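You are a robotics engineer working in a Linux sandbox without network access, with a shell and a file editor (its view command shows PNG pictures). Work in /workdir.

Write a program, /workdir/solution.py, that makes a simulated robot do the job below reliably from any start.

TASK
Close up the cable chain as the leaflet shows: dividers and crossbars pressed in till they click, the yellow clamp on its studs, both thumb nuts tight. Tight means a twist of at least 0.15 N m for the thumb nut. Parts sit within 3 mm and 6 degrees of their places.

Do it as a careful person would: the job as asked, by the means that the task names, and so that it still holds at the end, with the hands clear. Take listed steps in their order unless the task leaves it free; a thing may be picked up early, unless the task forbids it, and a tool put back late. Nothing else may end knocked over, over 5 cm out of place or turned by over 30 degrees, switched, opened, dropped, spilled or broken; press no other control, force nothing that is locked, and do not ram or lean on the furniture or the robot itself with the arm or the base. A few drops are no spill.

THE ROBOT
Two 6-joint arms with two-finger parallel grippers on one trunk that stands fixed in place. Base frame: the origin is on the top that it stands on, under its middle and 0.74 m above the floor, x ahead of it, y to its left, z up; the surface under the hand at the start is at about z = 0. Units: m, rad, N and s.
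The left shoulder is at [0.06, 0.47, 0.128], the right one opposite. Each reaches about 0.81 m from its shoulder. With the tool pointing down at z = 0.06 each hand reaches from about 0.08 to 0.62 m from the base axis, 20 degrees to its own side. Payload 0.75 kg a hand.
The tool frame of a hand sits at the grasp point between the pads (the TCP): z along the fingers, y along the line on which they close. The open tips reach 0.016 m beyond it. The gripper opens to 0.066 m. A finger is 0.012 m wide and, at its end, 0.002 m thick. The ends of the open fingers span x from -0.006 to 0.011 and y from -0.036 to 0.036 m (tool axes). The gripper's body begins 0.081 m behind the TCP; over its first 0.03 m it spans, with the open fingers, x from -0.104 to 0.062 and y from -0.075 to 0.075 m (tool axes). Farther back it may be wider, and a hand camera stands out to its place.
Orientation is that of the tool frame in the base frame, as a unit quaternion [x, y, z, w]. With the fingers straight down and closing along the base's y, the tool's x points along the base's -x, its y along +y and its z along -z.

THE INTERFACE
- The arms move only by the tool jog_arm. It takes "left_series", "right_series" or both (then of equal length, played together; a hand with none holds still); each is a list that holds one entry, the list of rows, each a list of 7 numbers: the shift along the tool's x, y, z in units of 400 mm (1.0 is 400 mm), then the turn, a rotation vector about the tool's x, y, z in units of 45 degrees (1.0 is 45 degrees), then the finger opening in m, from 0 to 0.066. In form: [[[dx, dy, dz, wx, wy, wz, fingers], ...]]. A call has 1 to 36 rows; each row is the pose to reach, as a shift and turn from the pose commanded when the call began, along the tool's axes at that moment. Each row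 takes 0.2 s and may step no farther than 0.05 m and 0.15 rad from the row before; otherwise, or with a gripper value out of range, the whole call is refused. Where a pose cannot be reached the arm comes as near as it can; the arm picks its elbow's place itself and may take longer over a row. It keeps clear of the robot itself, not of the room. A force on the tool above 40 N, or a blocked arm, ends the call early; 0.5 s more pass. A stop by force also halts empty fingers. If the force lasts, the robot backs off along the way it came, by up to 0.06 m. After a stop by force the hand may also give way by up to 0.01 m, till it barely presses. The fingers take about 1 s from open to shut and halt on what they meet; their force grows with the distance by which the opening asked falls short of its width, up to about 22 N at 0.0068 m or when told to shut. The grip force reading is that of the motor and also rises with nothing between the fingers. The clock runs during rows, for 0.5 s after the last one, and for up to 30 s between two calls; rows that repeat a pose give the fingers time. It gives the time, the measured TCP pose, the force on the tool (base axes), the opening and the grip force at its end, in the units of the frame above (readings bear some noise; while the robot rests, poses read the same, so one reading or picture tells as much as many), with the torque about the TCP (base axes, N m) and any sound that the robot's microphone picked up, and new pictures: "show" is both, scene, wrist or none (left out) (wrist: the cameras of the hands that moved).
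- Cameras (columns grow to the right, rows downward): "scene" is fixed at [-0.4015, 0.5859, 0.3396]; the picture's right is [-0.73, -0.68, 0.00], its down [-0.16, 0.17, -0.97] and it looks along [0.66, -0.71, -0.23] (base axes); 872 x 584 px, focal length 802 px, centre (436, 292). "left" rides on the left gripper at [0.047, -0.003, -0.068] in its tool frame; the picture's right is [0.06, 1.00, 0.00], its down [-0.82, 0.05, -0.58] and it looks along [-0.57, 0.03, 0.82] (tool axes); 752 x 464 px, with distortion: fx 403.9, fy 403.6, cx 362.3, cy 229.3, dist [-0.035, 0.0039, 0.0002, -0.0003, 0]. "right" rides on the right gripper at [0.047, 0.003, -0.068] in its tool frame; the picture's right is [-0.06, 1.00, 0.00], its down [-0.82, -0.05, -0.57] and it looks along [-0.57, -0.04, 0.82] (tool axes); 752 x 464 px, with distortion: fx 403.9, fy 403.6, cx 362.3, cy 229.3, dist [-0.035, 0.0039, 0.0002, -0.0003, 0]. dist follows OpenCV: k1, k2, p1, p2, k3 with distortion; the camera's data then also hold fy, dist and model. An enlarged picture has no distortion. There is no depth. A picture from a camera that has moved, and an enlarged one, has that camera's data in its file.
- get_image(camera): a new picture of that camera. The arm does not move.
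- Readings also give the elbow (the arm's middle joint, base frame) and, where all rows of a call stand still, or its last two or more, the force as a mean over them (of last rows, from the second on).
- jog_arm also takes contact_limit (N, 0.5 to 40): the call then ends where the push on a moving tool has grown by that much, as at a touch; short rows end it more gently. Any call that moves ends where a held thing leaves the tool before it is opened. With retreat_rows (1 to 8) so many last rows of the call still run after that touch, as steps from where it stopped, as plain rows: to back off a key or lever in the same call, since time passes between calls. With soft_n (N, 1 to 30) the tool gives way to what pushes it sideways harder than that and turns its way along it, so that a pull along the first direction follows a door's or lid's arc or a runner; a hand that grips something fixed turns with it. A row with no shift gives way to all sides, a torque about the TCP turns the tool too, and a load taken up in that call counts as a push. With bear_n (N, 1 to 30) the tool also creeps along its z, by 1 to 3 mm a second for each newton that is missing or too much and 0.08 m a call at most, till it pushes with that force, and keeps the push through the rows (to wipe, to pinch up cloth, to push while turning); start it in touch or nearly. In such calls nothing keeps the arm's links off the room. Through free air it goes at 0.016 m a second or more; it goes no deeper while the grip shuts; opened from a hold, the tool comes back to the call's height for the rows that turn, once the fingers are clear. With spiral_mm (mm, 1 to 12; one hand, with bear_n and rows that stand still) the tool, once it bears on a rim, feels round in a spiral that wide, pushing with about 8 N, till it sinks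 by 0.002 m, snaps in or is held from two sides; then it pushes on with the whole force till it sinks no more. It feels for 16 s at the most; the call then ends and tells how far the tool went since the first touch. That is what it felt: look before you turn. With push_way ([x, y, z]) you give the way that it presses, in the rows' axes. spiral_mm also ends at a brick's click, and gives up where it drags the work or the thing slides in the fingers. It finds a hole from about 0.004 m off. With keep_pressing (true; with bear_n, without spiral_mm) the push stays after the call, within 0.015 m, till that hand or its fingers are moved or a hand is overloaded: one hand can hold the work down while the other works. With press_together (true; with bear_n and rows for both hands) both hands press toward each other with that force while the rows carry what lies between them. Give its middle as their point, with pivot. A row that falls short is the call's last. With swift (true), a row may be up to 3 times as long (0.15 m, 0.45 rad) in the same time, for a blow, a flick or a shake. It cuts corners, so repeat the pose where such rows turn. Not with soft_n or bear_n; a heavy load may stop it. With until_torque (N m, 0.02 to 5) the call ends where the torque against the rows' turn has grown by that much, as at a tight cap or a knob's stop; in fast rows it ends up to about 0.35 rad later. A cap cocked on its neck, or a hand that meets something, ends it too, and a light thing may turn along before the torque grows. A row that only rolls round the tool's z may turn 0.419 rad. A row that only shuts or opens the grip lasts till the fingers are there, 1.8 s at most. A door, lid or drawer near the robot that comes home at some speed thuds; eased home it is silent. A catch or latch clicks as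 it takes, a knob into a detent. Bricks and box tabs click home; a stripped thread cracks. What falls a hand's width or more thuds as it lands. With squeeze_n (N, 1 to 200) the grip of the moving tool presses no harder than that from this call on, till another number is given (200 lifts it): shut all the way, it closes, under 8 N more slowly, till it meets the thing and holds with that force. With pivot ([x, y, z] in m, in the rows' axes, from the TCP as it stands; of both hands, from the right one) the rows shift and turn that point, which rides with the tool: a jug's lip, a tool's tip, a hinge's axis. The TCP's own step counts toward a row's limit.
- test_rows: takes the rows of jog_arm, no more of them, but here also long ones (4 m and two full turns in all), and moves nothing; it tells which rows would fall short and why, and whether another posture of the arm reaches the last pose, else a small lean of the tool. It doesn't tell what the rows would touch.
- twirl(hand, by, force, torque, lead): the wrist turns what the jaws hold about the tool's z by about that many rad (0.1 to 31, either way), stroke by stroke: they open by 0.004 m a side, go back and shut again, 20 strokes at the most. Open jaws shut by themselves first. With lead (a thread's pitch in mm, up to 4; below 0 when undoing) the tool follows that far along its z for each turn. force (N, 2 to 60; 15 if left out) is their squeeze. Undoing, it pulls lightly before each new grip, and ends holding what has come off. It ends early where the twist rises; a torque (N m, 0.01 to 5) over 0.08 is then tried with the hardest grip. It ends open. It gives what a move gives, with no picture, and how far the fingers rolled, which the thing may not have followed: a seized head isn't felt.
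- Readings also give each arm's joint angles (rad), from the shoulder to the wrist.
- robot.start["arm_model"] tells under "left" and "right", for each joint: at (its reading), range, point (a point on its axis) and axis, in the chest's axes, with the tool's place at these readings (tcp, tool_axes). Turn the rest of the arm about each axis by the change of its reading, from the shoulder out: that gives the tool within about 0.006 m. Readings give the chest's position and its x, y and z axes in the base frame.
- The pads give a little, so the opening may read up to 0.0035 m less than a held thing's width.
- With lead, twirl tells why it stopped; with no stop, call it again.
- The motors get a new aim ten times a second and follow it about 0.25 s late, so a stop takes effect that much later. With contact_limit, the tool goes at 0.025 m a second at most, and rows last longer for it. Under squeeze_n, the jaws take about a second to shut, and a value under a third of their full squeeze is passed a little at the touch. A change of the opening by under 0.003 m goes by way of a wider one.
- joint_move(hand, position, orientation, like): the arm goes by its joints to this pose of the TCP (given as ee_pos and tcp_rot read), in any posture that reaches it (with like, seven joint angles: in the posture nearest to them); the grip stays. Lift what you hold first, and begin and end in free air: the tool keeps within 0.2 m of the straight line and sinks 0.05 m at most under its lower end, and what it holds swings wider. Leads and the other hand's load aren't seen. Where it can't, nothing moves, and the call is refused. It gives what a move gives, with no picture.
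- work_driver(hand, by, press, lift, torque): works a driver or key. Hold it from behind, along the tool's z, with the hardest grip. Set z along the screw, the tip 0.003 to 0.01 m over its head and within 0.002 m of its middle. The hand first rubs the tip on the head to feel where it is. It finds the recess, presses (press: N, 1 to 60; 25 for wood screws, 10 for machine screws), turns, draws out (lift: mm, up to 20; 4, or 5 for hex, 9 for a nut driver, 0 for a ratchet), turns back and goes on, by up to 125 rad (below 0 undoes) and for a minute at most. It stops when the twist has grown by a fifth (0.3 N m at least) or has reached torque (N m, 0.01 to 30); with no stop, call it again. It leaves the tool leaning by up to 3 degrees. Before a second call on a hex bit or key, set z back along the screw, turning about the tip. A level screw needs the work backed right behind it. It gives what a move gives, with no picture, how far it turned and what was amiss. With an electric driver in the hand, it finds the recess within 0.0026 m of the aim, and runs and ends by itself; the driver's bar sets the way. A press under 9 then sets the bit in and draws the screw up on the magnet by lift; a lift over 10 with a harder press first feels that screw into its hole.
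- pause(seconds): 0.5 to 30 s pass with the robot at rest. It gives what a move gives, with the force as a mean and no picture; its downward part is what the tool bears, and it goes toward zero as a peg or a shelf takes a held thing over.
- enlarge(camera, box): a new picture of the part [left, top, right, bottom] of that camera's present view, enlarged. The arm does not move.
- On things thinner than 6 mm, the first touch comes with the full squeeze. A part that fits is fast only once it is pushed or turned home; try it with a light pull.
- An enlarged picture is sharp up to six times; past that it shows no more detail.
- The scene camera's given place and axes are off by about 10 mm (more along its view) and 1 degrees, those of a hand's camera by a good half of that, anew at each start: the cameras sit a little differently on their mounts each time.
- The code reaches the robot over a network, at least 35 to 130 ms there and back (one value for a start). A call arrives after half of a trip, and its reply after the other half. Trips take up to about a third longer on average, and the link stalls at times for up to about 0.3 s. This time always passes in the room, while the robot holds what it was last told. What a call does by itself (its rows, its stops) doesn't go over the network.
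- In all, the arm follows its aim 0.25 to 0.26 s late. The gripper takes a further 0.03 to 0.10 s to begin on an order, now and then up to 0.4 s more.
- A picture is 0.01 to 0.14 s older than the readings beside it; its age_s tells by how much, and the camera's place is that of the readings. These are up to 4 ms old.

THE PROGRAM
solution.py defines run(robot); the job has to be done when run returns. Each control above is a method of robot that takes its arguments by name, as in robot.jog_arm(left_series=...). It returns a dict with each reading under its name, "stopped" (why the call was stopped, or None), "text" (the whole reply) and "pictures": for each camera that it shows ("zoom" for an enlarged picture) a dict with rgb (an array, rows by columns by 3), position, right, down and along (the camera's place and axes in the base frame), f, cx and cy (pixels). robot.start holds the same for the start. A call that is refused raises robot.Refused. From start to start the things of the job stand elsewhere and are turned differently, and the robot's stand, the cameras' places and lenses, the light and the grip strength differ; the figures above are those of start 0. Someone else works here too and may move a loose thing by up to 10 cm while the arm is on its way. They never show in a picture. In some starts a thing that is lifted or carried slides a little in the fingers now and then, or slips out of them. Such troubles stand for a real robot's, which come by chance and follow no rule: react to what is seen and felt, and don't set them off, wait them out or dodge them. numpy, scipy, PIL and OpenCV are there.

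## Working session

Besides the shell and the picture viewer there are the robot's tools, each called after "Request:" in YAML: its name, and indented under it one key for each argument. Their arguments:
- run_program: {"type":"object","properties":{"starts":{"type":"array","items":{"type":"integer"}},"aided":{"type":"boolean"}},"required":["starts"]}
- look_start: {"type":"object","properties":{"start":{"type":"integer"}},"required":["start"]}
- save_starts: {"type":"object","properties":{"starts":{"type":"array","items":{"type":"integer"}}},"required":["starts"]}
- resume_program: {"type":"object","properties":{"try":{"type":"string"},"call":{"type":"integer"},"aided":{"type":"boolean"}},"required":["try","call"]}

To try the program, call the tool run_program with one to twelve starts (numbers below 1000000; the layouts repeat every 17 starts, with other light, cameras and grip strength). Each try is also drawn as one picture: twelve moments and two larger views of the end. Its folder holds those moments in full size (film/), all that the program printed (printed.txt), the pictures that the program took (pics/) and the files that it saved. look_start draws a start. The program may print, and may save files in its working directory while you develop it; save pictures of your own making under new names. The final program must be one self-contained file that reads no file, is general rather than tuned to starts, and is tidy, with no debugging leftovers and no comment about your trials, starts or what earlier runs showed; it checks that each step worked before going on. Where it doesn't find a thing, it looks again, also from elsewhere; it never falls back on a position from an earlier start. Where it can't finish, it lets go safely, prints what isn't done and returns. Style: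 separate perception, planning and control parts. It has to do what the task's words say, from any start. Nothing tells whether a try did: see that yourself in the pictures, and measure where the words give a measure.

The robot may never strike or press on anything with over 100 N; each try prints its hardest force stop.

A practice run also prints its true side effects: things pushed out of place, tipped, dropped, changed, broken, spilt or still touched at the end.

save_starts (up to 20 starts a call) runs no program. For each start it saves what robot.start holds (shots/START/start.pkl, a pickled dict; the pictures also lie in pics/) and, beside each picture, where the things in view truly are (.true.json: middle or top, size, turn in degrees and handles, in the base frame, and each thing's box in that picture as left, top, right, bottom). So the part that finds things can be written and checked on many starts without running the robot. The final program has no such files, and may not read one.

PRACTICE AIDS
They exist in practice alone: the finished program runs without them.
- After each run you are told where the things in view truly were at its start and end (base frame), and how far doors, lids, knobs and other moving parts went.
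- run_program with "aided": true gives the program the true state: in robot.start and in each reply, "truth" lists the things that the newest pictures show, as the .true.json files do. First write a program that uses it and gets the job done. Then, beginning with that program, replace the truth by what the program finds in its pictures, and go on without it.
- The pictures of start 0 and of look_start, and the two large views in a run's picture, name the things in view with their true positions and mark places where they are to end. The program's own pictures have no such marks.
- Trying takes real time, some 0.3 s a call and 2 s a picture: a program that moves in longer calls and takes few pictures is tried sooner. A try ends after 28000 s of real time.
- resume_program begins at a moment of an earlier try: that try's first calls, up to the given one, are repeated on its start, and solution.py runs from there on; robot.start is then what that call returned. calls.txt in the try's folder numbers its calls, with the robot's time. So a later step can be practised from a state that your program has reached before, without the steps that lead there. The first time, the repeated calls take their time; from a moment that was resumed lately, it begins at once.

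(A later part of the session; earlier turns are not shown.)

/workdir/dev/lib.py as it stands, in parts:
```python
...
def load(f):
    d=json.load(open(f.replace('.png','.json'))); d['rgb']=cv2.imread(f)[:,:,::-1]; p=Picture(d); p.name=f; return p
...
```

```bash
cd /workdir && cat dev/src/d_vision.py dev/src/e_arm.py
```

```text
# ======================================================================================
# Perception: cameras, ray casting and fitting models to pictures
# ======================================================================================

PALETTE = np.log(np.array(list(COLOURS.values()), float) + 12)
LUMINANCE = np.ones(3) / 3


class Picture:
    """One picture with its lens and the pose that its camera is said to have."""

    def __init__(self, data):
        self.rgb = np.asarray(data['rgb']).astype(np.float32)
        self.height, self.width = self.rgb.shape[:2]
        self.focal = np.array([data['f'], data.get('fy', data['f'])], float)
        self.centre = np.array([data['cx'], data['cy']], float) - 0.5
        self.k1, self.k2, self.p1, self.p2, self.k3 = data.get('dist', np.zeros(5))
        axes = np.column_stack([data['right'], data['down'], data['along']])
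        self.stated = pose(data['position'], Rotation.from_matrix(axes).as_rotvec())
        self.soft = cv2.GaussianBlur(self.rgb, (0, 0), 0.7)

    def _distort(self, xy):
        x, y = xy[..., 0], xy[..., 1]
        r2 = np.minimum(x * x + y * y, 2.5)
        radial = 1 + r2 * (self.k1 + r2 * (self.k2 + r2 * self.k3))
        return np.stack([x * radial + 2 * self.p1 * x * y + self.p2 * (r2 + 2 * x * x),
                         y * radial + 2 * self.p2 * x * y + self.p1 * (r2 + 2 * y * y)], -1)

    def project(self, points):
        xy = points[..., :2] / np.maximum(points[..., 2:], 0.005)
        return self._distort(xy) * self.focal + self.centre

    def rays(self, pixels):
        """Directions with unit depth through the given pixels."""
        seen = (np.asarray(pixels, float) - self.centre) / self.focal
        xy = seen.copy()
        for _ in range(4):
            xy += seen - self._distort(xy)
        return np.concatenate([xy, np.ones_like(xy[..., :1])], -1)

    def holds(self, pixels, margin=0):
        return np.all((pixels >= margin)
                      & (pixels <= np.array([self.width, self.height]) - 1 - margin), -1)

    def colours(self, pixels, image=None):
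        """Interpolated colours at an array (n, m, 2) of pixel positions."""
        return cv2.remap(self.soft if image is None else image, pixels.astype(np.float32), None,
                         cv2.INTER_LINEAR, borderMode=cv2.BORDER_REPLICATE)


class Hits:
    """What rays meet first among things, given as pairs of model and pose in the camera frame.

    `ground` is a pose in the camera frame whose x-y plane is the table top.
    """

    def __init__(self, rays, things, ground):
        up = ground[:3, 2]
        slope = rays @ up
        self.depth = np.where(slope < -1e-3, ground[:3, 3] @ up / np.minimum(slope, -1e-3), 9.0)
        self.material = np.full(len(rays), MATERIAL['table'])
        self.normal = np.tile(up, (len(rays), 1))
        self.thing = np.full(len(rays), -1)
        self.solid = np.full(len(rays), -1)
        for index, (model, placed) in enumerate(things):
            self._cast(rays, index, model, placed)
        self.upward = self.normal @ up

    def _cast(self, rays, index, model, placed):
        eye = inverse(placed)[:3, 3]
        corners = carry(placed, model.corners)
        flat = corners[:, :2] / np.maximum(corners[:, 2:], 1e-4)
        lows = np.minimum.reduceat(flat, model.first_corner)
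        highs = np.maximum.reduceat(flat, model.first_corner)
        farthest = np.maximum.reduceat(corners[:, 2], model.first_corner)
        x, y = rays[:, 0].copy(), rays[:, 1].copy()
        local = rays @ placed[:3, :3]
        for k, solid in enumerate(model.solids):
            if farthest[k] < 0.005:
                continue
            near = np.flatnonzero((x >= lows[k, 0]) & (x <= highs[k, 0])
                                  & (y >= lows[k, 1]) & (y <= highs[k, 1]))
            if not len(near):
                continue
            slope = local[near] @ solid.normals.T
            slope[np.abs(slope) < 1e-12] = 1e-12
            reach = (solid.offsets - solid.normals @ eye) / slope
            entries = np.where(slope < 0, reach, -np.inf)
            entry = entries.max(1)
            hit = ((entry < np.where(slope > 0, reach, np.inf).min(1)) & (entry > 0)
                   & (entry < self.depth[near]))
            near = near[hit]
            self.depth[near] = entry[hit]
            self.material[near] = solid.material
            self.normal[near] = solid.normals[entries[hit].argmax(1)] @ placed[:3, :3].T
            self.thing[near], self.solid[near] = index, k

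    def expected(self):
        """Logarithm of the colour to expect: faces are darker the less they face the ceiling."""
        return PALETTE[self.material] + 0.55 * (np.clip(self.upward, 0, 1)[:, None] - 1)


class Outline:
    """Points on the visible edges of one thing, with the colours to expect on their two sides."""

    def __init__(self, picture, things, ground, which=0, spacing=5.0, clear=2.0):
        model, placed = things[which]
        edge, along = self._spread(picture, model, placed, spacing)
        direction = model.ends[edge, 1] - model.ends[edge, 0]
        points = model.ends[edge, 0] + along[:, None] * direction
        seen = carry(placed, points)
        pixels = picture.project(seen)
        tangent = unit(picture.project(carry(placed, points + 1e-4 * unit(direction))) - pixels)
        normals = tangent[:, ::-1] * [1, -1]
        offsets = np.array([-clear, -0.3, 0.3, clear])
        hits = Hits(picture.rays(pixels + offsets[:, None, None] * normals).reshape(-1, 3),
                    things, ground)
        material, depth = hits.material.reshape(4, -1), hits.depth.reshape(4, -1)
        colour = hits.expected().reshape(4, -1, 3)
        own = ((hits.thing.reshape(4, -1) == which)
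               & (hits.solid.reshape(4, -1) == model.owner[edge]))
        keep = ((own[1] | own[2]) & (np.minimum(depth[1], depth[2]) > seen[:, 2] - 3 * MM)
                & (material[0] == material[1]) & (material[2] == material[3])
                & (np.abs(colour[0] - colour[1]).max(1) < 0.25)
                & (np.abs(colour[2] - colour[3]).max(1) < 0.25)
                & (np.linalg.norm(colour[1] - colour[2], axis=1) > 0.4)
                & np.all(material != MATERIAL['unknown'], 0))
        for side in (1, 2):
            keep &= own[side] | (material[side] != MATERIAL['finger'])
        self.edge, self.along = edge[keep], along[keep]
        self.points, self.normals = points[keep], normals[keep]
        self.colours = colour[1:3, keep]
        self.materials = material[1:3, keep]

    @staticmethod
    def _spread(picture, model, placed, spacing):
        """Edge numbers and fractions along them for points about `spacing` pixels apart."""
        eye = inverse(placed)[:3, 3]
        facing = np.einsum('esk,ek->es', model.side_normals, eye - model.ends[:, 0]) > 0
        edges = np.flatnonzero(np.where(model.sharp, facing.any(1), facing.sum(1) == 1))
        ends = carry(placed, model.ends[edges])
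        length = np.linalg.norm(ends[:, 1] - ends[:, 0], axis=1)
        probes = np.maximum(3, length / (0.4 * MM)).astype(int)
        edge = np.repeat(np.arange(len(edges)), probes)
        first = np.cumsum(probes) - probes
        along = (np.arange(len(edge)) - first[edge] + 0.5) / probes[edge]
        points = ends[edge, 0] + along[:, None] * (ends[edge, 1] - ends[edge, 0])
        pixels = picture.project(points)
        steps = np.r_[0, np.linalg.norm(np.diff(pixels, axis=0), axis=1)]
        steps[first] = steps[first + 1]
        usable = (points[:, 2] > 0.02) & picture.holds(pixels, 4)
        marks = np.floor(np.cumsum(steps * usable) / spacing)
        chosen = np.r_[False, np.diff(marks) > 0]
        return edges[edge[chosen]], along[chosen]

    def match(self, picture, placed, reach):
        """Look up to `reach` pixels across each edge for the colour step that it should make.

        Returns the pixels found and a weight for each, zero where no such step is seen.
        """
        pixels = picture.project(carry(placed, self.points))
        offsets = np.arange(-reach - 3, reach + 3.1, 0.5)
        line = pixels[:, None] + offsets[None, :, None] * self.normals[:, None]
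        aside = 1.2 * (self.normals[:, ::-1] * [1, -1])[:, None]
        profile = (picture.colours(line - aside) + picture.colours(line)
                   + picture.colours(line + aside)) / 3
        logs = np.log(profile + 12)
        before, after = logs[:, 2:-10], logs[:, 10:-2]
        cast = np.median(np.r_[logs[:, :len(offsets) // 2 - 3].mean(1) - self.colours[0],
                               logs[:, len(offsets) // 2 + 4:].mean(1) - self.colours[1]], axis=0)
        wanted = self.colours[1] - self.colours[0]
        size = np.linalg.norm(wanted, axis=1)
        step = np.einsum('ntk,nk->nt', after - before, wanted / size[:, None])
        misfit = 0.0
        for seen, colour in ((before, self.colours[0]), (after, self.colours[1])):
            error = seen - (colour + cast)[:, None]
            light = error @ LUMINANCE
            misfit = misfit + (light / 0.7) ** 2 + ((error - light[..., None]) ** 2).sum(2) / 0.45 ** 2
        way = unit(np.exp(self.colours[1]) - np.exp(self.colours[0]))
        slope = np.einsum('ntk,nk->nt', profile[:, 7:-5] - profile[:, 5:-7], way)
        peak = np.zeros_like(slope, bool)
        peak[:, 1:-1] = (slope[:, 1:-1] >= slope[:, :-2]) & (slope[:, 1:-1] > slope[:, 2:])
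        score = (np.clip(step / size[:, None], 0, 1) * np.exp(-misfit / 2)
                 * (peak & (slope > 2.0) & (step > 0.15)))
        best = (score * np.exp(-0.3 * (offsets[6:-6] / reach) ** 2)).argmax(1)
        best = np.clip(best, 1, slope.shape[1] - 2)
        rows = np.arange(len(best))
        a, b, c = slope[rows, best - 1], slope[rows, best], slope[rows, best + 1]
        fine = np.clip(0.5 * (a - c) / np.minimum(a - 2 * b + c, -1e-6), -1, 1)
        found = pixels + (offsets[6:-6][best] + 0.5 * fine)[:, None] * self.normals
        weight = np.where(score[rows, best] > 0.06, np.clip(b / 12, 0.1, 1), 0.0)
        return found, weight * picture.holds(found, 2)


class Fit:
    """The pose of a thing in the camera frame, and how well the picture bears it out."""

    def __init__(self, placed, support=0.0, count=0, doubt=np.eye(6)):
        self.placed, self.support, self.count, self.doubt = placed, support, count, doubt


def settle(picture, outline, placed, guess, slack, found, weight, scale):
    """Gauss-Newton steps that bring the outline onto the pixels found, robust to outliers."""
    prior = np.diag(1 / np.square(slack))
    for _ in range(4):
        seen = carry(placed, outline.points)
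        error = np.einsum('nk,nk->n', picture.project(seen) - found, outline.normals)
        across = outline.normals * picture.focal / seen[:, 2:]
        pull = np.c_[across, -(across * seen[:, :2]).sum(1) / seen[:, 2]] @ placed[:3, :3]
        jacobian = np.c_[pull, np.cross(outline.points, pull)]
        trust = weight / (1 + (error / scale) ** 2) ** 2 / max(1.0, scale) ** 2
        normal = jacobian.T @ (jacobian * trust[:, None]) + prior
        step = -np.linalg.solve(normal, jacobian.T @ (trust * error)
                                + prior @ twist_of(inverse(guess) @ placed))
        placed = placed @ pose(step[:3], step[3:])
    return placed, error, np.linalg.inv(normal)


def fit_edges(picture, model, guess, slack, others=(), ground=None, reaches=(12, 6, 3),
              start=None, spacing=5.0):
    """Fit a model's pose in the camera frame to the edges in a picture.

    `slack` tells how far (m and rad, in the model's axes) the pose may lie from `guess`.
    Without `ground` the table is the model's own x-y plane.
    """
    placed = guess if start is None else start
    for reach in reaches:
        outline = Outline(picture, [(model, placed), *others],
                          placed if ground is None else ground, spacing=spacing)
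        if len(outline.points) < 8:
            return Fit(guess)
        for narrowing in (0.6, 0.3):
            found, weight = outline.match(picture, placed, reach)
            placed, error, doubt = settle(picture, outline, placed, guess, slack, found, weight,
                                          max(0.8, reach * narrowing))
    agree = (weight > 0) & (np.abs(error) < 1.0)
    return Fit(placed, agree.mean(), int(agree.sum()), doubt)


# ======================================================================================
# Control: kinematics, calibration and moves
# ======================================================================================

SIDES = ('left', 'right')
MOVING_JOINTS = [0, 1, 3, 4, 5, 6]
DOWN = np.diag([-1.0, 1.0, -1.0, 1.0])
WIDE_OPEN = 0.066


class Kinematics:
    """An arm's chain of joints as the robot describes it."""

    def __init__(self, description, chest):
        self.rest, self.limits, points, axes = (np.array(description[key])[MOVING_JOINTS]
                                                for key in ('at', 'range', 'point', 'axis'))
        self.points, self.axes = points + chest, unit(axes)
        self.skews = np.cross(np.eye(3), self.axes[:, None])
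        tool = Rotation.from_matrix(np.array(description['tool_axes']).T)
        self.tool = pose(np.add(description['tcp'], chest), tool.as_rotvec())

    def forward(self, joints):
        """The tool's pose and its Jacobian in the base frame."""
        t, step, points, axes = np.eye(4), np.eye(4), np.zeros((6, 3)), np.zeros((6, 3))
        for k, (angle, skew) in enumerate(zip(joints - self.rest, self.skews)):
            points[k], axes[k] = carry(t, self.points[k]), t[:3, :3] @ self.axes[k]
            step[:3, :3] = np.eye(3) + np.sin(angle) * skew + (1 - np.cos(angle)) * skew @ skew
            step[:3, 3] = self.points[k] - step[:3, :3] @ self.points[k]
            t = t @ step
        t = t @ self.tool
        return t, np.vstack([np.cross(axes, t[:3, 3] - points).T, axes.T])

    def solve(self, target, joints):
        """The joint angles next to the given ones that come closest to the target."""
        joints = joints.copy()
        for _ in range(25):
            reached, jacobian = self.forward(joints)
            miss = np.r_[target[:3, 3] - reached[:3, 3], rotvec_of(target @ inverse(reached))]
            if np.abs(miss).max() < 1e-5:
                break
            step = np.linalg.solve(jacobian.T @ jacobian + 1e-6 * np.eye(6), jacobian.T @ miss)
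            joints += step / max(1.0, np.abs(step).max() / 0.5)
        return joints

    def posture(self, target):
        """Joint angles for a pose with the elbow up, or None if it is out of reach."""
        way = target[:3, 3] - self.points[0]
        rest_way = self.tool[:3, 3] - self.points[0]
        swing = wrap(np.arctan2(way[1], way[0]) - np.arctan2(rest_way[1], rest_way[0]), 2 * np.pi)
        joints = np.array([self.rest[0] + swing * self.axes[0, 2], 0.4, 1.2, 0.0, 1.5, 0.0])
        roll = rotvec_of(inverse(self.forward(joints)[0]) @ target)[2]
        joints[5] = roll * np.sign(self.axes[5] @ self.tool[:3, 2])
        joints = self.solve(target, joints)
        joints[5] = wrap(joints[5], 2 * np.pi)
        distance, angle = apart(self.forward(joints)[0], target)
        inside = np.all((joints > self.limits[:, 0] + 0.08) & (joints < self.limits[:, 1] - 0.08))
        return joints if inside and distance < MM and angle < 0.5 else None


class Calibration:
    """A Kalman filter for the station's true pose and for what each arm misreads.

    An arm's errors are six joint offsets, the give of shoulder and elbow under their load, and
    a small displacement of the hand on the wrist.
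    """

    ARM_DOUBT = np.r_[[0.035] * 6, 0.015, 0.015, [1.2 * MM] * 3, [0.006] * 3]
    STATION_DOUBT = np.array([0.03, 0.03, 0.002, 0.003, 0.003, 0.1])
    DRIFT = np.r_[[0.001] * 6, 0, 0, [0.3 * MM] * 3, [0.0005] * 3]
    SLOT = {'left': slice(6, 20), 'right': slice(20, 34)}

    def __init__(self, kinematics):
        self.kinematics = kinematics
        self.state = np.zeros(34)
        self.doubt = np.diag(np.r_[self.STATION_DOUBT, self.ARM_DOUBT, self.ARM_DOUBT] ** 2)
        self.first_guess = None
        self.last_joints = {}

    @property
    def station(self):
        return self.first_guess @ pose(self.state[:3], self.state[3:6])

    def hand(self, side, joints):
        """Where the hand truly is at these joint readings, and how that depends on the state."""
        errors, arm = self.state[self.SLOT[side]], self.kinematics[side]
        load = -arm.forward(joints)[1][2, 1:3]
        tool, jacobian = arm.forward(joints + errors[:6] + np.r_[0, errors[6:8] * load, 0, 0, 0])
        change = np.zeros((6, len(self.state)))
        change[:, self.SLOT[side]] = np.c_[jacobian, jacobian[:, 1:3] * load,
                                           np.kron(np.eye(2), tool[:3, :3])]
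        return tool @ pose(errors[8:11], errors[11:]), change

    def joints(self, side, hand, near):
        """The joint readings at which the hand truly has this pose."""
        arm, joints = self.kinematics[side], near
        for _ in range(3):
            error = inverse(self.hand(side, joints)[0]) @ arm.forward(joints)[0]
            joints = arm.solve(hand @ error, joints)
        return joints

    def _expect(self, side, joints, point):
        """The station's pose in the hand's frame, and its change with the state about a point."""
        hand, change = self.hand(side, joints)
        station = self.station
        at_point = change[:3] + np.cross(change[3:].T, carry(station, point) - hand[:3, 3]).T
        change = -np.vstack([station[:3, :3].T @ at_point, station[:3, :3].T @ change[3:]])
        change[:, :6] = np.eye(6)
        change[:3, 3:6] = np.cross(np.eye(3), point).T
        return inverse(hand) @ station, change

    def learn(self, side, joints, seen, doubt):
        """Take in the station's pose as seen from the hand, with that sighting's covariance."""
        travel = np.abs(joints - self.last_joints.get(side, joints)).max()
        self.last_joints[side] = joints
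        slot = self.SLOT[side]
        self.doubt[slot, slot] += np.diag(self.DRIFT ** 2) * min(0.1 + 2 * travel, 1.0)
        before = self.state.copy()
        for _ in range(3):
            expected, change = self._expect(side, joints, np.zeros(3))
            miss = twist_of(inverse(expected) @ seen) + change @ (self.state - before)
            gain = self.doubt @ change.T @ np.linalg.inv(change @ self.doubt @ change.T + doubt)
            self.state = before + gain @ miss
        self.doubt = self.doubt - gain @ change @ self.doubt


class Arm:
    """One arm's readings and moves. Poses given to it are true poses of the hand.

    Friction holds each joint until its command lies beyond a band around a neutral value.
    `neutral` is a running estimate of that value, and `command` one of the last command.
    """

    NEUTRAL = np.array([0.0, -0.006, 0.0, 0.0, -0.003, 0.0])
    BAND = np.array([0.0022, 0.022, 0.008, 0.0015, 0.0035, 0.003])
    MOST_LAG = np.array([0.012, 0.045, 0.03, 0.025, 0.025, 0.025])
    SHOULDER_STIFFNESS = 280.0

    def __init__(self, robot, side, calibration):
        self.robot, self.side, self.calibration = robot, side, calibration
        self.kinematics = calibration.kinematics[side]
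        self.opening = WIDE_OPEN
        self.neutral = self.NEUTRAL.copy()
        self.read(robot.start)
        self.command = self.joints.copy()

    def read(self, reply):
        """Take over a reply; the joints are blended from the rounded pose and angles in it."""
        self.reply = reply
        angles = np.array(reply[self.side + '_joint angles'])[MOVING_JOINTS]
        tool, jacobian = self.kinematics.forward(angles)
        read = Rotation.from_quat(reply[self.side + '_tcp_rot']).as_rotvec()
        miss = np.r_[reply[self.side + '_ee_pos'] - tool[:3, 3],
                     rotvec_of(pose(rotvec=read) @ inverse(tool))]
        weighted = jacobian.T * [100, 100, 100, 1, 1, 1]
        self.joints = angles + np.linalg.solve(weighted @ jacobian + np.eye(6), weighted @ miss)
        self.gap = reply[self.side + '_finger_gap']
        self.force = np.array(reply[self.side + '_wrist_force'])

    @property
    def hand(self):
        return self.calibration.hand(self.side, self.joints)[0]

    @property
    def lag(self):
        return self.command - self.joints

    def joints_for(self, hand, near=None):
        near = self.joints if near is None else near
        return self.calibration.joints(self.side, hand, near)

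    def lead_for(self, way):
        """The lead that moves each joint the given way, or that rests it where that is zero."""
        return self.neutral + self.BAND * np.sign(way)

    def play(self, commands, **options):
        """Run through joint commands, one a row. Tells whether they ran to their end."""
        back = inverse(self.kinematics.forward(self.command)[0])
        twists = [twist_of(back @ self.kinematics.forward(c)[0]) for c in commands]
        rows = [[*(t[:3] / 0.4).tolist(), *(t[3:] / (np.pi / 4)).tolist(), float(self.opening)]
                for t in twists]
        self.read(self.robot.jog_arm(**{self.side + '_series': [rows]}, **options))
        self.command = self.joints.copy() if self.reply['stopped'] else commands[-1]
        return not self.reply['stopped']

    def learn_neutral(self, way):
        """Learn from a move in free air that was meant to take the joints the given way."""
        self.command = self.joints + np.clip(self.lag, -self.MOST_LAG, self.MOST_LAG)
        self.neutral += 0.5 * (self.lag - self.lead_for(way)) * (way != 0)

    def line(self, start, end, step):
        """Joint commands that lead the tool in a straight line, starting and ending gently."""
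        a, b = self.kinematics.forward(start)[0], self.kinematics.forward(end)[0]
        length = np.linalg.norm(b[:3, 3] - a[:3, 3])
        sweep = np.abs(end - start)
        rolling = max(sweep[3], abs(end[5] - start[5] - (end[0] - start[0])), sweep[5] - sweep[0])
        count = int(np.ceil(1.25 * max(length / step, apart(a, b)[1] / 7.5, rolling / 0.14, 0.1)))
        commands = []
        for share in np.arange(1, count + 1) / count:
            share = 0.5 * share + 0.5 * share * share * (3 - 2 * share)
            joints = start + share * (end - start)
            target = self.kinematics.forward(joints)[0]
            target[:3, 3] = a[:3, 3] + share * (b[:3, 3] - a[:3, 3])
            commands.append(self.kinematics.solve(target, joints))
        return commands

    def move(self, *hands, step=0.045, **options):
        """Go through free air in straight lines. Tells whether the move ran to its end."""
        commands, joints, command = [], self.joints, self.command
        for hand in hands:
            near = self.kinematics.posture(hand) if apart(hand, self.hand)[1] > 20 else None
            goal = self.joints_for(hand, joints if near is None else near)
            way = np.where(np.abs(goal - joints) > 0.001, goal - joints, 0.0)
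            commands += self.line(command, goal + self.lead_for(way), step)
            joints, command = goal, commands[-1]
        commands.append(command)
        while commands:
            count = min(len(commands), 36)
            while np.abs(commands[count - 1] - self.command)[[0, 3, 5]].sum() > 2.9:
                count -= 1
            part, commands = commands[:count], commands[count:]
            if not self.play(part, **{**options, **({'show': 'none'} if commands else {})}):
                return False
        self.learn_neutral(way * ((np.abs(way) > 0.006) | (len(hands) == 1)))
        return True

    def grip(self, opening, **options):
        self.opening = opening
        return self.play([self.command], **options)

    def landing(self, point, spot):
        """How far from a spot a point of the hand would land if the shoulder alone lowered it.

        Also gives how that changes with the waist and the wrist's pitch.
        """
        hand = self.hand
        jacobian = self.kinematics.forward(self.joints)[1]
        rates = jacobian[:3] + np.cross(jacobian[3:].T, hand[:3, :3] @ point).T
        fall = np.c_[np.eye(2), -rates[:2, 1] / rates[2, 1]]
        return fall @ (carry(hand, point) - spot), fall @ rates[:, [0, 4]]

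    def aim(self, point, spot, tolerance, tries=8):
        """Trim waist and wrist until the point would land on the spot.

        The robot overlooks tiny changes of its command, so each trim comes with a nudge to the
        shoulder that stays within that joint's friction.
        """
        command = self.command.copy()
        command[1:3] = (self.joints + self.neutral)[1:3]
        for _ in range(tries):
            miss, rates = self.landing(point, spot)
            if np.abs(miss).max() < tolerance:
                return True
            trim = -np.linalg.solve(rates, miss)
            way = np.zeros(6)
            way[[0, 4]] = trim * (np.abs(trim) * np.linalg.norm(rates, axis=0) > 0.6 * tolerance)
            command[[0, 4]] = (self.joints + way + self.lead_for(way))[[0, 4]]
            if not self.play([command - 0.008 * np.eye(6)[1], command.copy()]):
                return False
            self.learn_neutral(way)
        return False

    def sink(self, depth, force=0.0, rows=2, **options):
        """Lower the hand by the shoulder alone, and press with a force where it is held up."""
        lever = -self.kinematics.forward(self.joints)[1][2, 1]
        way = np.eye(6)[1] * depth / lever
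        start = self.joints + self.lead_for(way)
        start[[3, 5]] = self.command[[3, 5]]
        way[1] += force * lever / self.SHOULDER_STIFFNESS
        return self.play([start + way * (row + 1) / rows for row in range(rows)], **options)
```

```bash
cd /workdir/dev && cat spy.py x1.py e1.py build.py lib.py montage.py
```

```text
import pickle
np.set_printoptions(precision=2,suppress=True,linewidth=220)
def tw(t): v=twist_of(t); return np.r_[v[:3]*1000,np.degrees(v[3:])]
class Spy:
    def __init__(s,r): s._r=r; s.start=r.start; s.Refused=r.Refused; s.log=[]; s.last=r.start
    def __getattr__(s,name):
        def call(**kw):
            r=getattr(s._r,name)(**kw); s.last=r
            s.log.append((name,kw,{k:v for k,v in r.items() if k!='pictures'}))
            return r
        return call
    def save(s): pickle.dump(s.log,open('log.pkl','wb'))
def extra(r):
    return ' | '.join(l for l in r['text'].split('\n') if not l.startswith(('left_','right_','chest','time_s','left joints','right joints')))
def nominal(h):
    s=1 if h=='left' else -1
    ax=np.column_stack([[0.06*s,0.9982,0],[-0.8165,0.049*s,-0.575],[-0.574,0.0345*s,0.818]])
    return pose((0.047,-0.003*s,-0.0676),Rotation.from_matrix(ax).as_rotvec())
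def find_mount(p,h,gap):
    g=inverse(nominal(h)); best=None; M=fingers_model(gap)
    for d in [(0,0,0),(6,0,0),(-6,0,0),(0,6,0),(0,-6,0),(0,0,8),(0,0,-8)]:
        r=fit_edges(p,M,g,[.008]*3+[.006]*3,ground=g@shift(0,0,.2)@turn(180,0,0),reaches=(30,12,5,3),start=shift(*np.array(d)*MM)@g,spacing=3)
        if best is None or r.count>best.count: best=r
    return best
def down(x,y,z,yaw=0): return shift(x*MM,y*MM,z*MM)@turn(z=yaw)@DOWN@shift(*-FINGERTIP)
class X:
    def __init__(s,robot,W):
        s.robot=robot; st=robot.start
        am=st.get('arm_model') or pickle.load(open('/workdir/shots/4/start.pkl','rb'))['arm_model']
        s.cal=Calibration({h:Kinematics(am[h],st['chest position']) for h in SIDES}); s.cal.first_guess=W
        s.arms={h:Arm(robot,h,s.cal) for h in SIDES}; s.T={}
    def pic(s,h): 
        r=s.arms[h].reply
        return Picture(r['pictures'][h] if h in r.get('pictures',{}) else s.robot.get_image(camera=h)['pictures'][h])
    def mount(s,h):
        p=s.pic(h); r=find_mount(p,h,s.arms[h].gap); s.T[h]=r.placed; print('mount',h,tw(nominal(h)@r.placed),round(r.support,2),r.count)
    def look(s,h,others=(),first=False,p=None):
        a=s.arms[h]; p=p or s.pic(h); T=s.T[h]; g=T@inverse(a.hand)@s.cal.station
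        oth=[(fingers_model(a.gap),T)]+[(m,T@t) for m,t in others]; best=None
        for d in ([(0,0,0),(4,0,0),(-4,0,0),(0,4,0),(0,-4,0),(0,0,4),(0,0,-4)] if first else [(0,0,0)]):
            r=fit_edges(p,STATION,g,[.03]*3+[.1]*3,others=oth,reaches=(30,16,8,4,3) if first else (12,5,3),start=turn(*d)@g)
            if best is None or r.count>best.count: best=r
        e0=tw(inverse(a.hand)@s.cal.station@inverse(best.placed)@T)
        s.cal.learn(h,a.joints,inverse(T)@best.placed,best.doubt*4)
        print('look',h,round(best.support,2),best.count,'miss',e0,'after',tw(inverse(a.hand)@s.cal.station@inverse(best.placed)@T))
        return p
    def at(s,h): return inverse(s.cal.station)@s.arms[h].hand
    def tip(s,h): return carry(s.at(h),FINGERTIP)*1000
    def err(s,h,target):
        H=s.at(h); return np.r_[(carry(H,FINGERTIP)-carry(target,FINGERTIP))*1000,np.degrees(rotvec_of(H@inverse(target)))]
    def fine(s,h,target,n=6,tol=0.25,verbose=True):
        E=[]
        for k in range(n):
            s.arms[h].move(s.cal.station@target,step=.03); e=s.err(h,target); E.append(e[:3])
            if np.abs(e[:2]).max()<tol and abs(e[2])<1: break
        if verbose: print('  fine',*np.round(E,1),e[3:],(s.arms[h].lag*1000).round(0))
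    def held(s,h,model,guess,slack,p=None):
        a=s.arms[h]; p=p or s.pic(h); T=s.T[h]; g=T@inverse(a.hand)@s.cal.station
        r=fit_edges(p,model,T@guess,slack,others=[(fingers_model(a.gap),T),(STATION,g)],ground=g,reaches=(10,5,3),spacing=2)
        print('held',tw(inverse(guess)@inverse(T)@r.placed),round(r.support,2),r.count,np.sqrt(np.diag(r.doubt))*([1000]*3+[57]*3))
        return inverse(T)@r.placed
def run(robot):
    robot=Spy(robot)
    try: go(robot)
    finally: robot.save()
def go(robot):
    d=np.array([t['centre'] for t in robot.start['truth'] if 'divider' in t['name']])
    x=X(robot,shift(d[0,0]+.15,d[:,1].mean(),0)); L,R=x.arms['left'],x.arms['right']; S=lambda: x.cal.station
    R.move(down(330,-420,200,0))
    L.move(S()@down(-60,330,260,60),show='wrist'); x.mount('left')
    L.move(S()@down(-40,60,150,0),show='wrist'); x.look('left',first=True)
    h='left'; y=110
    L.opening=0.02
    L.move(S()@down(-150,y,90,0),S()@down(-150,y,55,0),show='wrist'); x.look(h)
    L.move(S()@down(-150,y,22,0),step=0.02); x.fine(h,down(-150,y,22,0),tol=0.7)
    L.grip(0.0); G=inverse(x.at(h))@shift(-.15,y*MM,.026)
    L.move(S()@down(-150,y,90,0),step=0.02)
    for sx,sy in SLOTS[:1]+SLOTS[3:4]:
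        L.move(S()@down(sx,sy,60,-90),S()@down(sx,sy,32,-90),show='wrist'); p=x.look(h,[(DIVIDER,G)])
        G=x.held(h,DIVIDER,G,[.002,.001,.002,.02,.05,.02],p); tab=carry(G,[0,0,-.022])
        goal=lambda z: shift(sx*MM,sy*MM,(23+z)*MM)@turn(z=-90)@inverse(G)
        def where(tag): print(tag,(carry(x.at(h),tab)*1000-[sx,sy,1]).round(1),L.force,(L.lag*1000).round(0),extra(L.reply))
        for off in ((0,0),(0,0),(0,0),(.8,0),(-.8,0),(0,.8),(0,-.8),(1.3,0),(0,1.3)):
            L.move(S()@goal(10),step=.03); n=len(robot.log); z=carry(x.at(h),tab)[2]
            spot=carry(S(),np.array([sx+off[0],sy+off[1],8])*MM); e0=L.landing(tab,spot)[0]*1000
            ok=L.aim(tab,spot,0.3*MM); Z=lambda:carry(x.at(h),tab)[2]; P=lambda:(carry(x.at(h),tab)*1000-[sx,sy,1]).round(1)
            print(off,e0.round(1),round(z*1000-8,1),ok,len(robot.log)-n,(L.landing(tab,spot)[0]*1000).round(1),end=' ')
            L.sink(Z()-0.004); print('sunk',P(),end=' ')
            L.sink(min(0.003,Z()-0.001),5); print('press',P(),extra(L.reply))
            if Z()<0.003: L.sink(-0.004,-4)
        L.move(S()@goal(12)); L.move(S()@down(sx,sy,60,-90))
    print((L.neutral*1000).round(1))
import glob,sys,os
D=os.path.dirname(os.path.abspath(__file__))
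text=''.join(open(f).read() for f in sorted(glob.glob(D+'/src/*.py')))
for f in sys.argv[1:]: text+='\n\n'+open(D+'/'+f).read()
open(D+'/../solution.py','w').write(text.rstrip()+'\n')
compile(text,'solution.py','exec'); print('built',len(text.splitlines()))
import glob, json, pickle, os, sys, time
D=os.path.dirname(os.path.abspath(__file__))
for f in sorted(glob.glob(D+'/src/*.py')):
    exec(compile(open(f).read(),f,'exec'))
exec(open(D+'/geo.py').read())
from montage import montage
np.set_printoptions(precision=2,suppress=True,linewidth=220)
def load(f):
    d=json.load(open(f.replace('.png','.json'))); d['rgb']=cv2.imread(f)[:,:,::-1]; p=Picture(d); p.name=f; return p
def overlay(pic,things,ground,which=(0,),scale=2,reach=3):
    im=cv2.resize(np.clip(pic.rgb[:,:,::-1],0,255).astype(np.uint8),None,fx=scale,fy=scale,interpolation=cv2.INTER_CUBIC)
    for w in which:
        o=Outline(pic,things,ground,w,spacing=4)
        if not len(o.points): continue
        px=pic.project(carry(things[w][1],o.points)); fo,we=o.match(pic,things[w][1],reach)
        for p,f,wt in zip(px,fo,we):
            e=np.linalg.norm(p-f); c=(0,0,255) if wt==0 else (0,255,0) if e<1 else (0,255,255)
            cv2.circle(im,tuple(int(round(x*16)) for x in (p+0.5)*scale-0.5),int(16*max(1,scale*0.6)),c,-1,cv2.LINE_AA,4)
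    return im
def render(pic,things,ground,step=2):
    u,v=np.meshgrid(np.arange(0,pic.width,step),np.arange(0,pic.height,step))
    h=Hits(pic.rays(np.stack([u,v],-1).reshape(-1,2)),things,ground)
    return (np.exp(h.expected())-12).reshape(u.shape+(3,))[:,:,::-1].clip(0,255).astype(np.uint8)
def tw(t): v=twist_of(t); return np.r_[v[:3]*1000,np.degrees(v[3:])]
import sys, cv2, numpy as np
def montage(imgs, cols, scale=1.0):
    imgs=[cv2.resize(i,None,fx=scale,fy=scale,interpolation=cv2.INTER_AREA if scale<1 else cv2.INTER_CUBIC) for i in imgs]
    h=max(i.shape[0] for i in imgs); w=max(i.shape[1] for i in imgs)
    rows=(len(imgs)+cols-1)//cols
    M=np.zeros((rows*h,cols*w,3),np.uint8)
    for k,i in enumerate(imgs):
        r,c=divmod(k,cols); M[r*h:r*h+i.shape[0],c*w:c*w+i.shape[1]]=i
    return M
if __name__=='__main__':
    out=sys.argv[1]; cols=int(sys.argv[2]); scale=float(sys.argv[3])
    ims=[]
    for f in sys.argv[4:]:
        im=cv2.imread(f); cv2.putText(im,'/'.join(f.split('/')[-3:]),(5,20),cv2.FONT_HERSHEY_SIMPLEX,0.6,(0,255,255),2); ims.append(im)
    cv2.imwrite(out,montage(ims,cols,scale))
```

```bash
cd /workdir && python3 dev/montage.py pics/m1.png 2 0.9 start0/pics/000_scene.png start0/pics/000_left.png start0/pics/000_right.png shots/1/pics/000_scene.png; python3 -c "
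import json
for t in json.load(open('shots/1/pics/000_scene.true.json')): print(t)
" | head -40; cat dev/geo.py
```

```text
time_s
things
G=dict(pitch=60, inner=50, outer=57, top=54, notch=7.5, notchz=48, toothw=18.5, shoulder=42.5, chamf=1.0,
       disc_r=21, disc_x=60, disc_z=27, pin_r=6.3, pin_x=61, floor_w=29.5, floor_z=10, floor_lo=2, slot_x=16.8, slot_w=5.1, slot_l=15.2,
       hose_x=33.4, hose_z=20, hose_r=8, hose_a=198, hose_b=-250.5, b1_r=8.8, b1_l=13, b2_r=6.2, b2_l=24,
       stud_x=58, stud_y=-214.5, stud_top=50, stud_r=3, yb_x=71.5, yb_w=23, yb_z=19, pl_x=75, pl_a=-181, pl_b=-262, pl_z=3,
       tab_x=74, tab_w=28, tab_z=3, br_a=-180, br_b=-198, br_z=43, br_i=51, br_o=56,
       cb_w=22, cb_l=49, cb_t=14, cb_top=54, cb_lo=46, 
       rack_x=-150, rack_w=33, rack_l=125, rack_z=12, rack_L=138, rack_b=3, dv_w=13, dv_t=2, dv_top=48, dv_c=3, dv_p=44)
def station(g, dividers=True):
    from types import SimpleNamespace as NS
    g=NS(**g); S=[]
    for k in range(6):
        y=(2.5-k)*g.pitch; h=g.pitch/2-0.2
        tn=g.toothw+(h-g.toothw)*(g.top-g.notchz)/(g.top-g.shoulder)
        for s in (-1,1):
            S.append(prism('plate',[(y-g.toothw,0),(y+g.toothw,0),(y+h,g.top-g.shoulder),(y+h,g.shoulder),(y+tn,g.notchz),(y-tn,g.notchz),(y-h,g.shoulder),(y-h,g.top-g.shoulder)],0,s*g.inner,s*g.outer))
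            for t in (-1,1):
                S.append(prism('plate',[(y+t*g.notch,g.notchz),(y+t*tn,g.notchz),(y+t*g.toothw,g.top),(y+t*(g.notch+g.chamf),g.top),(y+t*g.notch,g.top-g.chamf)],0,s*g.inner,s*g.outer))
            S.append(rod('plate',(y-g.pitch/2,g.disc_z),g.disc_r,0,s*g.outer,s*g.disc_x))
            S.append(rod('pin',(y-g.pitch/2,g.disc_z),g.pin_r,0,s*g.disc_x,s*g.pin_x,12))
            if k%2: S.append(box('hole',around(s*g.slot_x,g.slot_w),around(y,g.slot_l),(g.floor_z-1,g.floor_z+0.01)))
        S.append(box('floor',(-g.inner,g.inner),around(y,g.floor_w),(g.floor_lo,g.floor_z)))
    for m,x in (('blue',-g.hose_x),('green',0),('red',g.hose_x)):
        S.append(rod(m,(x,g.hose_z),g.hose_r,1,g.hose_b,g.hose_a))
        for y,s in ((g.hose_a,1),(g.hose_b,-1)):
            S.append(rod('brass',(x,g.hose_z),g.b1_r,1,y,y+s*g.b1_l))
            S.append(rod('brass',(x,g.hose_z),g.b2_r,1,y+s*g.b1_l,y+s*g.b2_l))
    S.append(box('yellow',(-g.yb_x,g.yb_x),around(g.stud_y,g.yb_w),(g.pl_z,g.yb_z)))
    S.append(box('steel',(-g.pl_x,g.pl_x),(g.pl_b,g.pl_a),(0,g.pl_z)))
    for s in (-1,1):
        S.append(rod('stud',(s*g.stud_x,g.stud_y),g.stud_r,2,g.yb_z,g.stud_top,12))
        S.append(box('steel',(s*g.outer,s*g.tab_x),around(2.5*g.pitch,g.tab_w),(0,g.tab_z)))
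        S.append(box('steel',(s*g.br_i,s*g.br_o),(g.br_b,g.br_a),(g.pl_z,g.br_z)))
        S.append(box('grey',(s*g.cb_l,s*g.outer),around(2.5*g.pitch,g.cb_t),(g.notchz,g.cb_top)))
    S.append(box('grey',(-g.cb_l,g.cb_l),around(2.5*g.pitch,g.cb_w),(g.cb_lo,g.cb_top)))
    S.append(box('rack',around(g.rack_x,g.rack_w),(-g.rack_l,g.rack_l),(g.rack_b,g.rack_z)))
    S.append(box('rack',around(g.rack_x,g.rack_w),(-g.rack_L,g.rack_L),(0,g.rack_b)))
    S.append(box('shade',(-g.inner,g.inner),(g.pl_a,165),(-1,0.05)))
    if dividers:
      for k in range(6):
        y=(2.5-k)*g.dv_p; x=g.rack_x
        S.append(prism('orange',[(x-g.dv_w,g.rack_z),(x+g.dv_w,g.rack_z),(x+g.dv_w,g.dv_top-g.dv_c),(x+g.dv_w-g.dv_c,g.dv_top),(x-g.dv_w+g.dv_c,g.dv_top),(x-g.dv_w,g.dv_top-g.dv_c)],1,y-g.dv_t,y+g.dv_t))
    return Model(S)

def fingers(gap):
    S=[]; h=gap/2
    for s in (-1,1):
        tip=np.array([(-2.55,h,16),(7.55,h,16),(7.55,h+1.5,16),(-2.55,h+1.5,16)])*[1,s,1]
        root=np.array([(-22.9,h+5.66,-40),(18.3,h+5.66,-40),(18.3,h+27.1,-40),(-22.9,h+27.1,-40)])*[1,s,1]
        S.append(Solid('finger',tip,root))
        S.append(box('unknown',(-30,22),(s*(h+5),s*(h+60)),(-47,-37)))
    return Model(S)
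def nominal(h):
    s=1 if h=='left' else -1
    ax=np.column_stack([[0.06*s,0.9982,0],[-0.8165,0.049*s,-0.575],[-0.574,0.0345*s,0.818]])
    return pose((0.047,-0.003*s,-0.0676),Rotation.from_matrix(ax).as_rotvec())
def mount(p,h,gap=66):
    g=inverse(nominal(h)); best=None; M=fingers(gap)
    for d in [(0,0,0),(6,0,0),(-6,0,0),(0,6,0),(0,-6,0),(0,0,8),(0,0,-8)]:
        r=fit_edges(p,M,g,[.008]*3+[.003]*3,ground=g@shift(0,0,.2)@turn(180,0,0),reaches=(30,12,5,3),start=shift(*np.array(d)*MM)@g,spacing=3)
        if best is None or r.count>best.count: best=r
    return best.placed
```

View /workdir/pics/m1.png

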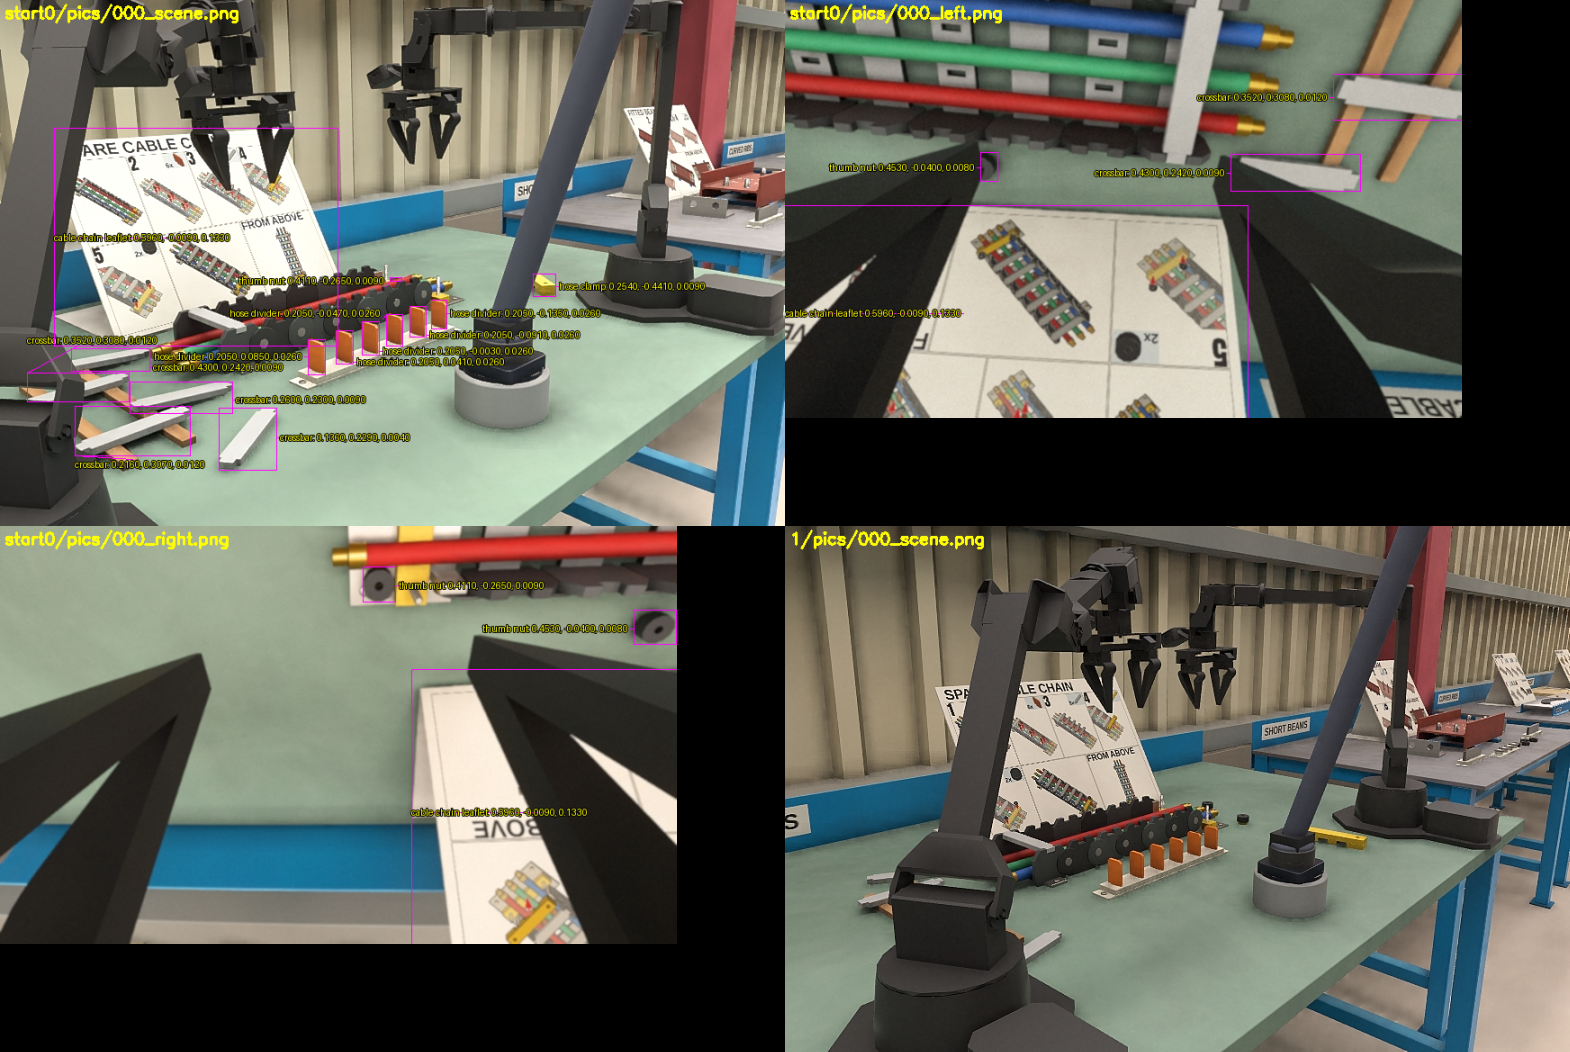

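```bash
cd /workdir && python3 -c "
import json
for t in json.load(open('shots/1/pics/000_scene.true.json'))['things']: print(t)
"; python3 -c "
import pickle
s=pickle.load(open('/workdir/shots/1/start.pkl','rb')); print(s.keys()); print(s['text'][:3000])"
```

```text
{'name': 'hose clamp', 'centre': [0.099, -0.282, 0.009], 'size': [0.024, 0.144, 0.018], 'yaw': -81.0, 'tilt': 0, 'foot_top_z': [0.0, 0.018], 'box': [581, 334, 647, 360]}
{'name': 'hose divider', 'centre': [0.205, 0.135, 0.026], 'size': [0.026, 0.004, 0.044], 'yaw': 0.0, 'tilt': 0, 'foot_top_z': [0.004, 0.048], 'box': [359, 369, 375, 401]}
{'name': 'hose divider', 'centre': [0.205, 0.091, 0.026], 'size': [0.026, 0.004, 0.044], 'yaw': 0.0, 'tilt': 0, 'foot_top_z': [0.004, 0.048], 'box': [383, 361, 399, 392]}
{'name': 'hose divider', 'centre': [0.205, 0.047, 0.026], 'size': [0.026, 0.004, 0.044], 'yaw': 0.0, 'tilt': 0, 'foot_top_z': [0.004, 0.048], 'box': [406, 353, 422, 383]}
{'name': 'hose divider', 'centre': [0.205, 0.003, 0.026], 'size': [0.026, 0.004, 0.044], 'yaw': 0.0, 'tilt': 0, 'foot_top_z': [0.004, 0.048], 'box': [427, 346, 443, 375]}
{'name': 'hose divider', 'centre': [0.205, -0.041, 0.026], 'size': [0.026, 0.004, 0.044], 'yaw': 0.0, 'tilt': 0, 'foot_top_z': [0.004, 0.048], 'box': [447, 339, 463, 367]}
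{'name': 'hose divider', 'centre': [0.205, -0.085, 0.026], 'size': [0.026, 0.004, 0.044], 'yaw': 0.0, 'tilt': 0, 'foot_top_z': [0.004, 0.048], 'box': [466, 333, 481, 360]}
{'name': 'crossbar', 'centre': [0.139, 0.337, 0.004], 'size': [0.022, 0.114, 0.008], 'yaw': 14.0, 'tilt': 0, 'foot_top_z': [0.0, 0.008], 'box': [265, 449, 308, 487]}
{'name': 'crossbar', 'centre': [0.248, 0.358, 0.012], 'size': [0.022, 0.114, 0.008], 'yaw': 0.0, 'tilt': 0, 'foot_top_z': [0.008, 0.016]}
{'name': 'crossbar', 'centre': [0.3, 0.352, 0.012], 'size': [0.022, 0.114, 0.008], 'yaw': 1.0, 'tilt': 0, 'foot_top_z': [0.008, 0.016]}
{'name': 'crossbar', 'centre': [0.467, 0.308, 0.004], 'size': [0.022, 0.114, 0.008], 'yaw': -27.0, 'tilt': 0, 'foot_top_z': [0.0, 0.008], 'box': [91, 385, 166, 398]}
{'name': 'crossbar', 'centre': [0.392, 0.355, 0.012], 'size': [0.022, 0.114, 0.008], 'yaw': -2.0, 'tilt': 0, 'foot_top_z': [0.008, 0.016], 'box': [80, 391, 178, 425]}
{'name': 'thumb nut', 'centre': [0.382, -0.298, 0.008], 'size': [0.024, 0.024, 0.016], 'yaw': 81.0, 'tilt': 0, 'foot_top_z': [0.0, 0.016], 'box': [463, 306, 476, 316]}
{'name': 'thumb nut', 'centre': [0.27, -0.269, 0.008], 'size': [0.024, 0.024, 0.016], 'yaw': -156.0, 'tilt': 0, 'foot_top_z': [0.0, 0.016], 'box': [502, 320, 516, 332]}
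{'name': 'cable chain leaflet', 'centre': [0.558, -0.044, 0.133], 'size': [0.42, 0.193, 0.265], 'yaw': -90.0, 'tilt': 0, 'foot_top_z': [0.0, 0.265], 'box': [165, 167, 422, 349]}
dict_keys(['stopped', 'text', 'time_s', 'left_ee_pos', 'left_tcp_rot', 'left_wrist_force', 'left_moment', 'left_finger_gap', 'left_finger_force', 'left_joint angles', 'left_elbow', 'right_ee_pos', 'right_tcp_rot', 'right_wrist_force', 'right_moment', 'right_finger_gap', 'right_finger_force', 'right_joint angles', 'right_elbow', 'chest position', 'chest axes', 'pictures', 'arm_model'])
time_s: 0.0
left_ee_pos: [0.2866, 0.044, 0.2604]
left_tcp_rot: [0.001, 1.0, 0.007, -0.002]
left_wrist_force: [-0.9, 1.5, -1.0]
left_moment: [-0.04, 0.03, 0.04]
left_finger_gap: 0.0659
left_finger_force: 0.1
left_joint angles: [1.082, 0.536, 0.0, 0.679, 0.0, 1.943, 1.08]
left_elbow: [0.1561, 0.2898, 0.356]
right_ee_pos: [0.3819, -0.2893, 0.233]
right_tcp_rot: [-0.001, 1.0, -0.002, -0.004]
right_wrist_force: [-0.4, -0.6, 0.4]
right_moment: [0.0, -0.01, 0.0]
right_finger_gap: 0.0659
right_finger_force: 0.0
right_joint angles: [0.511, 0.038, 0.0, 1.508, 0.002, 1.606, 0.508]
right_elbow: [0.122, -0.435, 0.425]
chest position: [0.0003, -0.0001, 0.1281]
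chest axes: [[1.0, 0.0, 0.0], [0.0, 1.0, 0.0], [0.0, 0.0, 1.0]]
```

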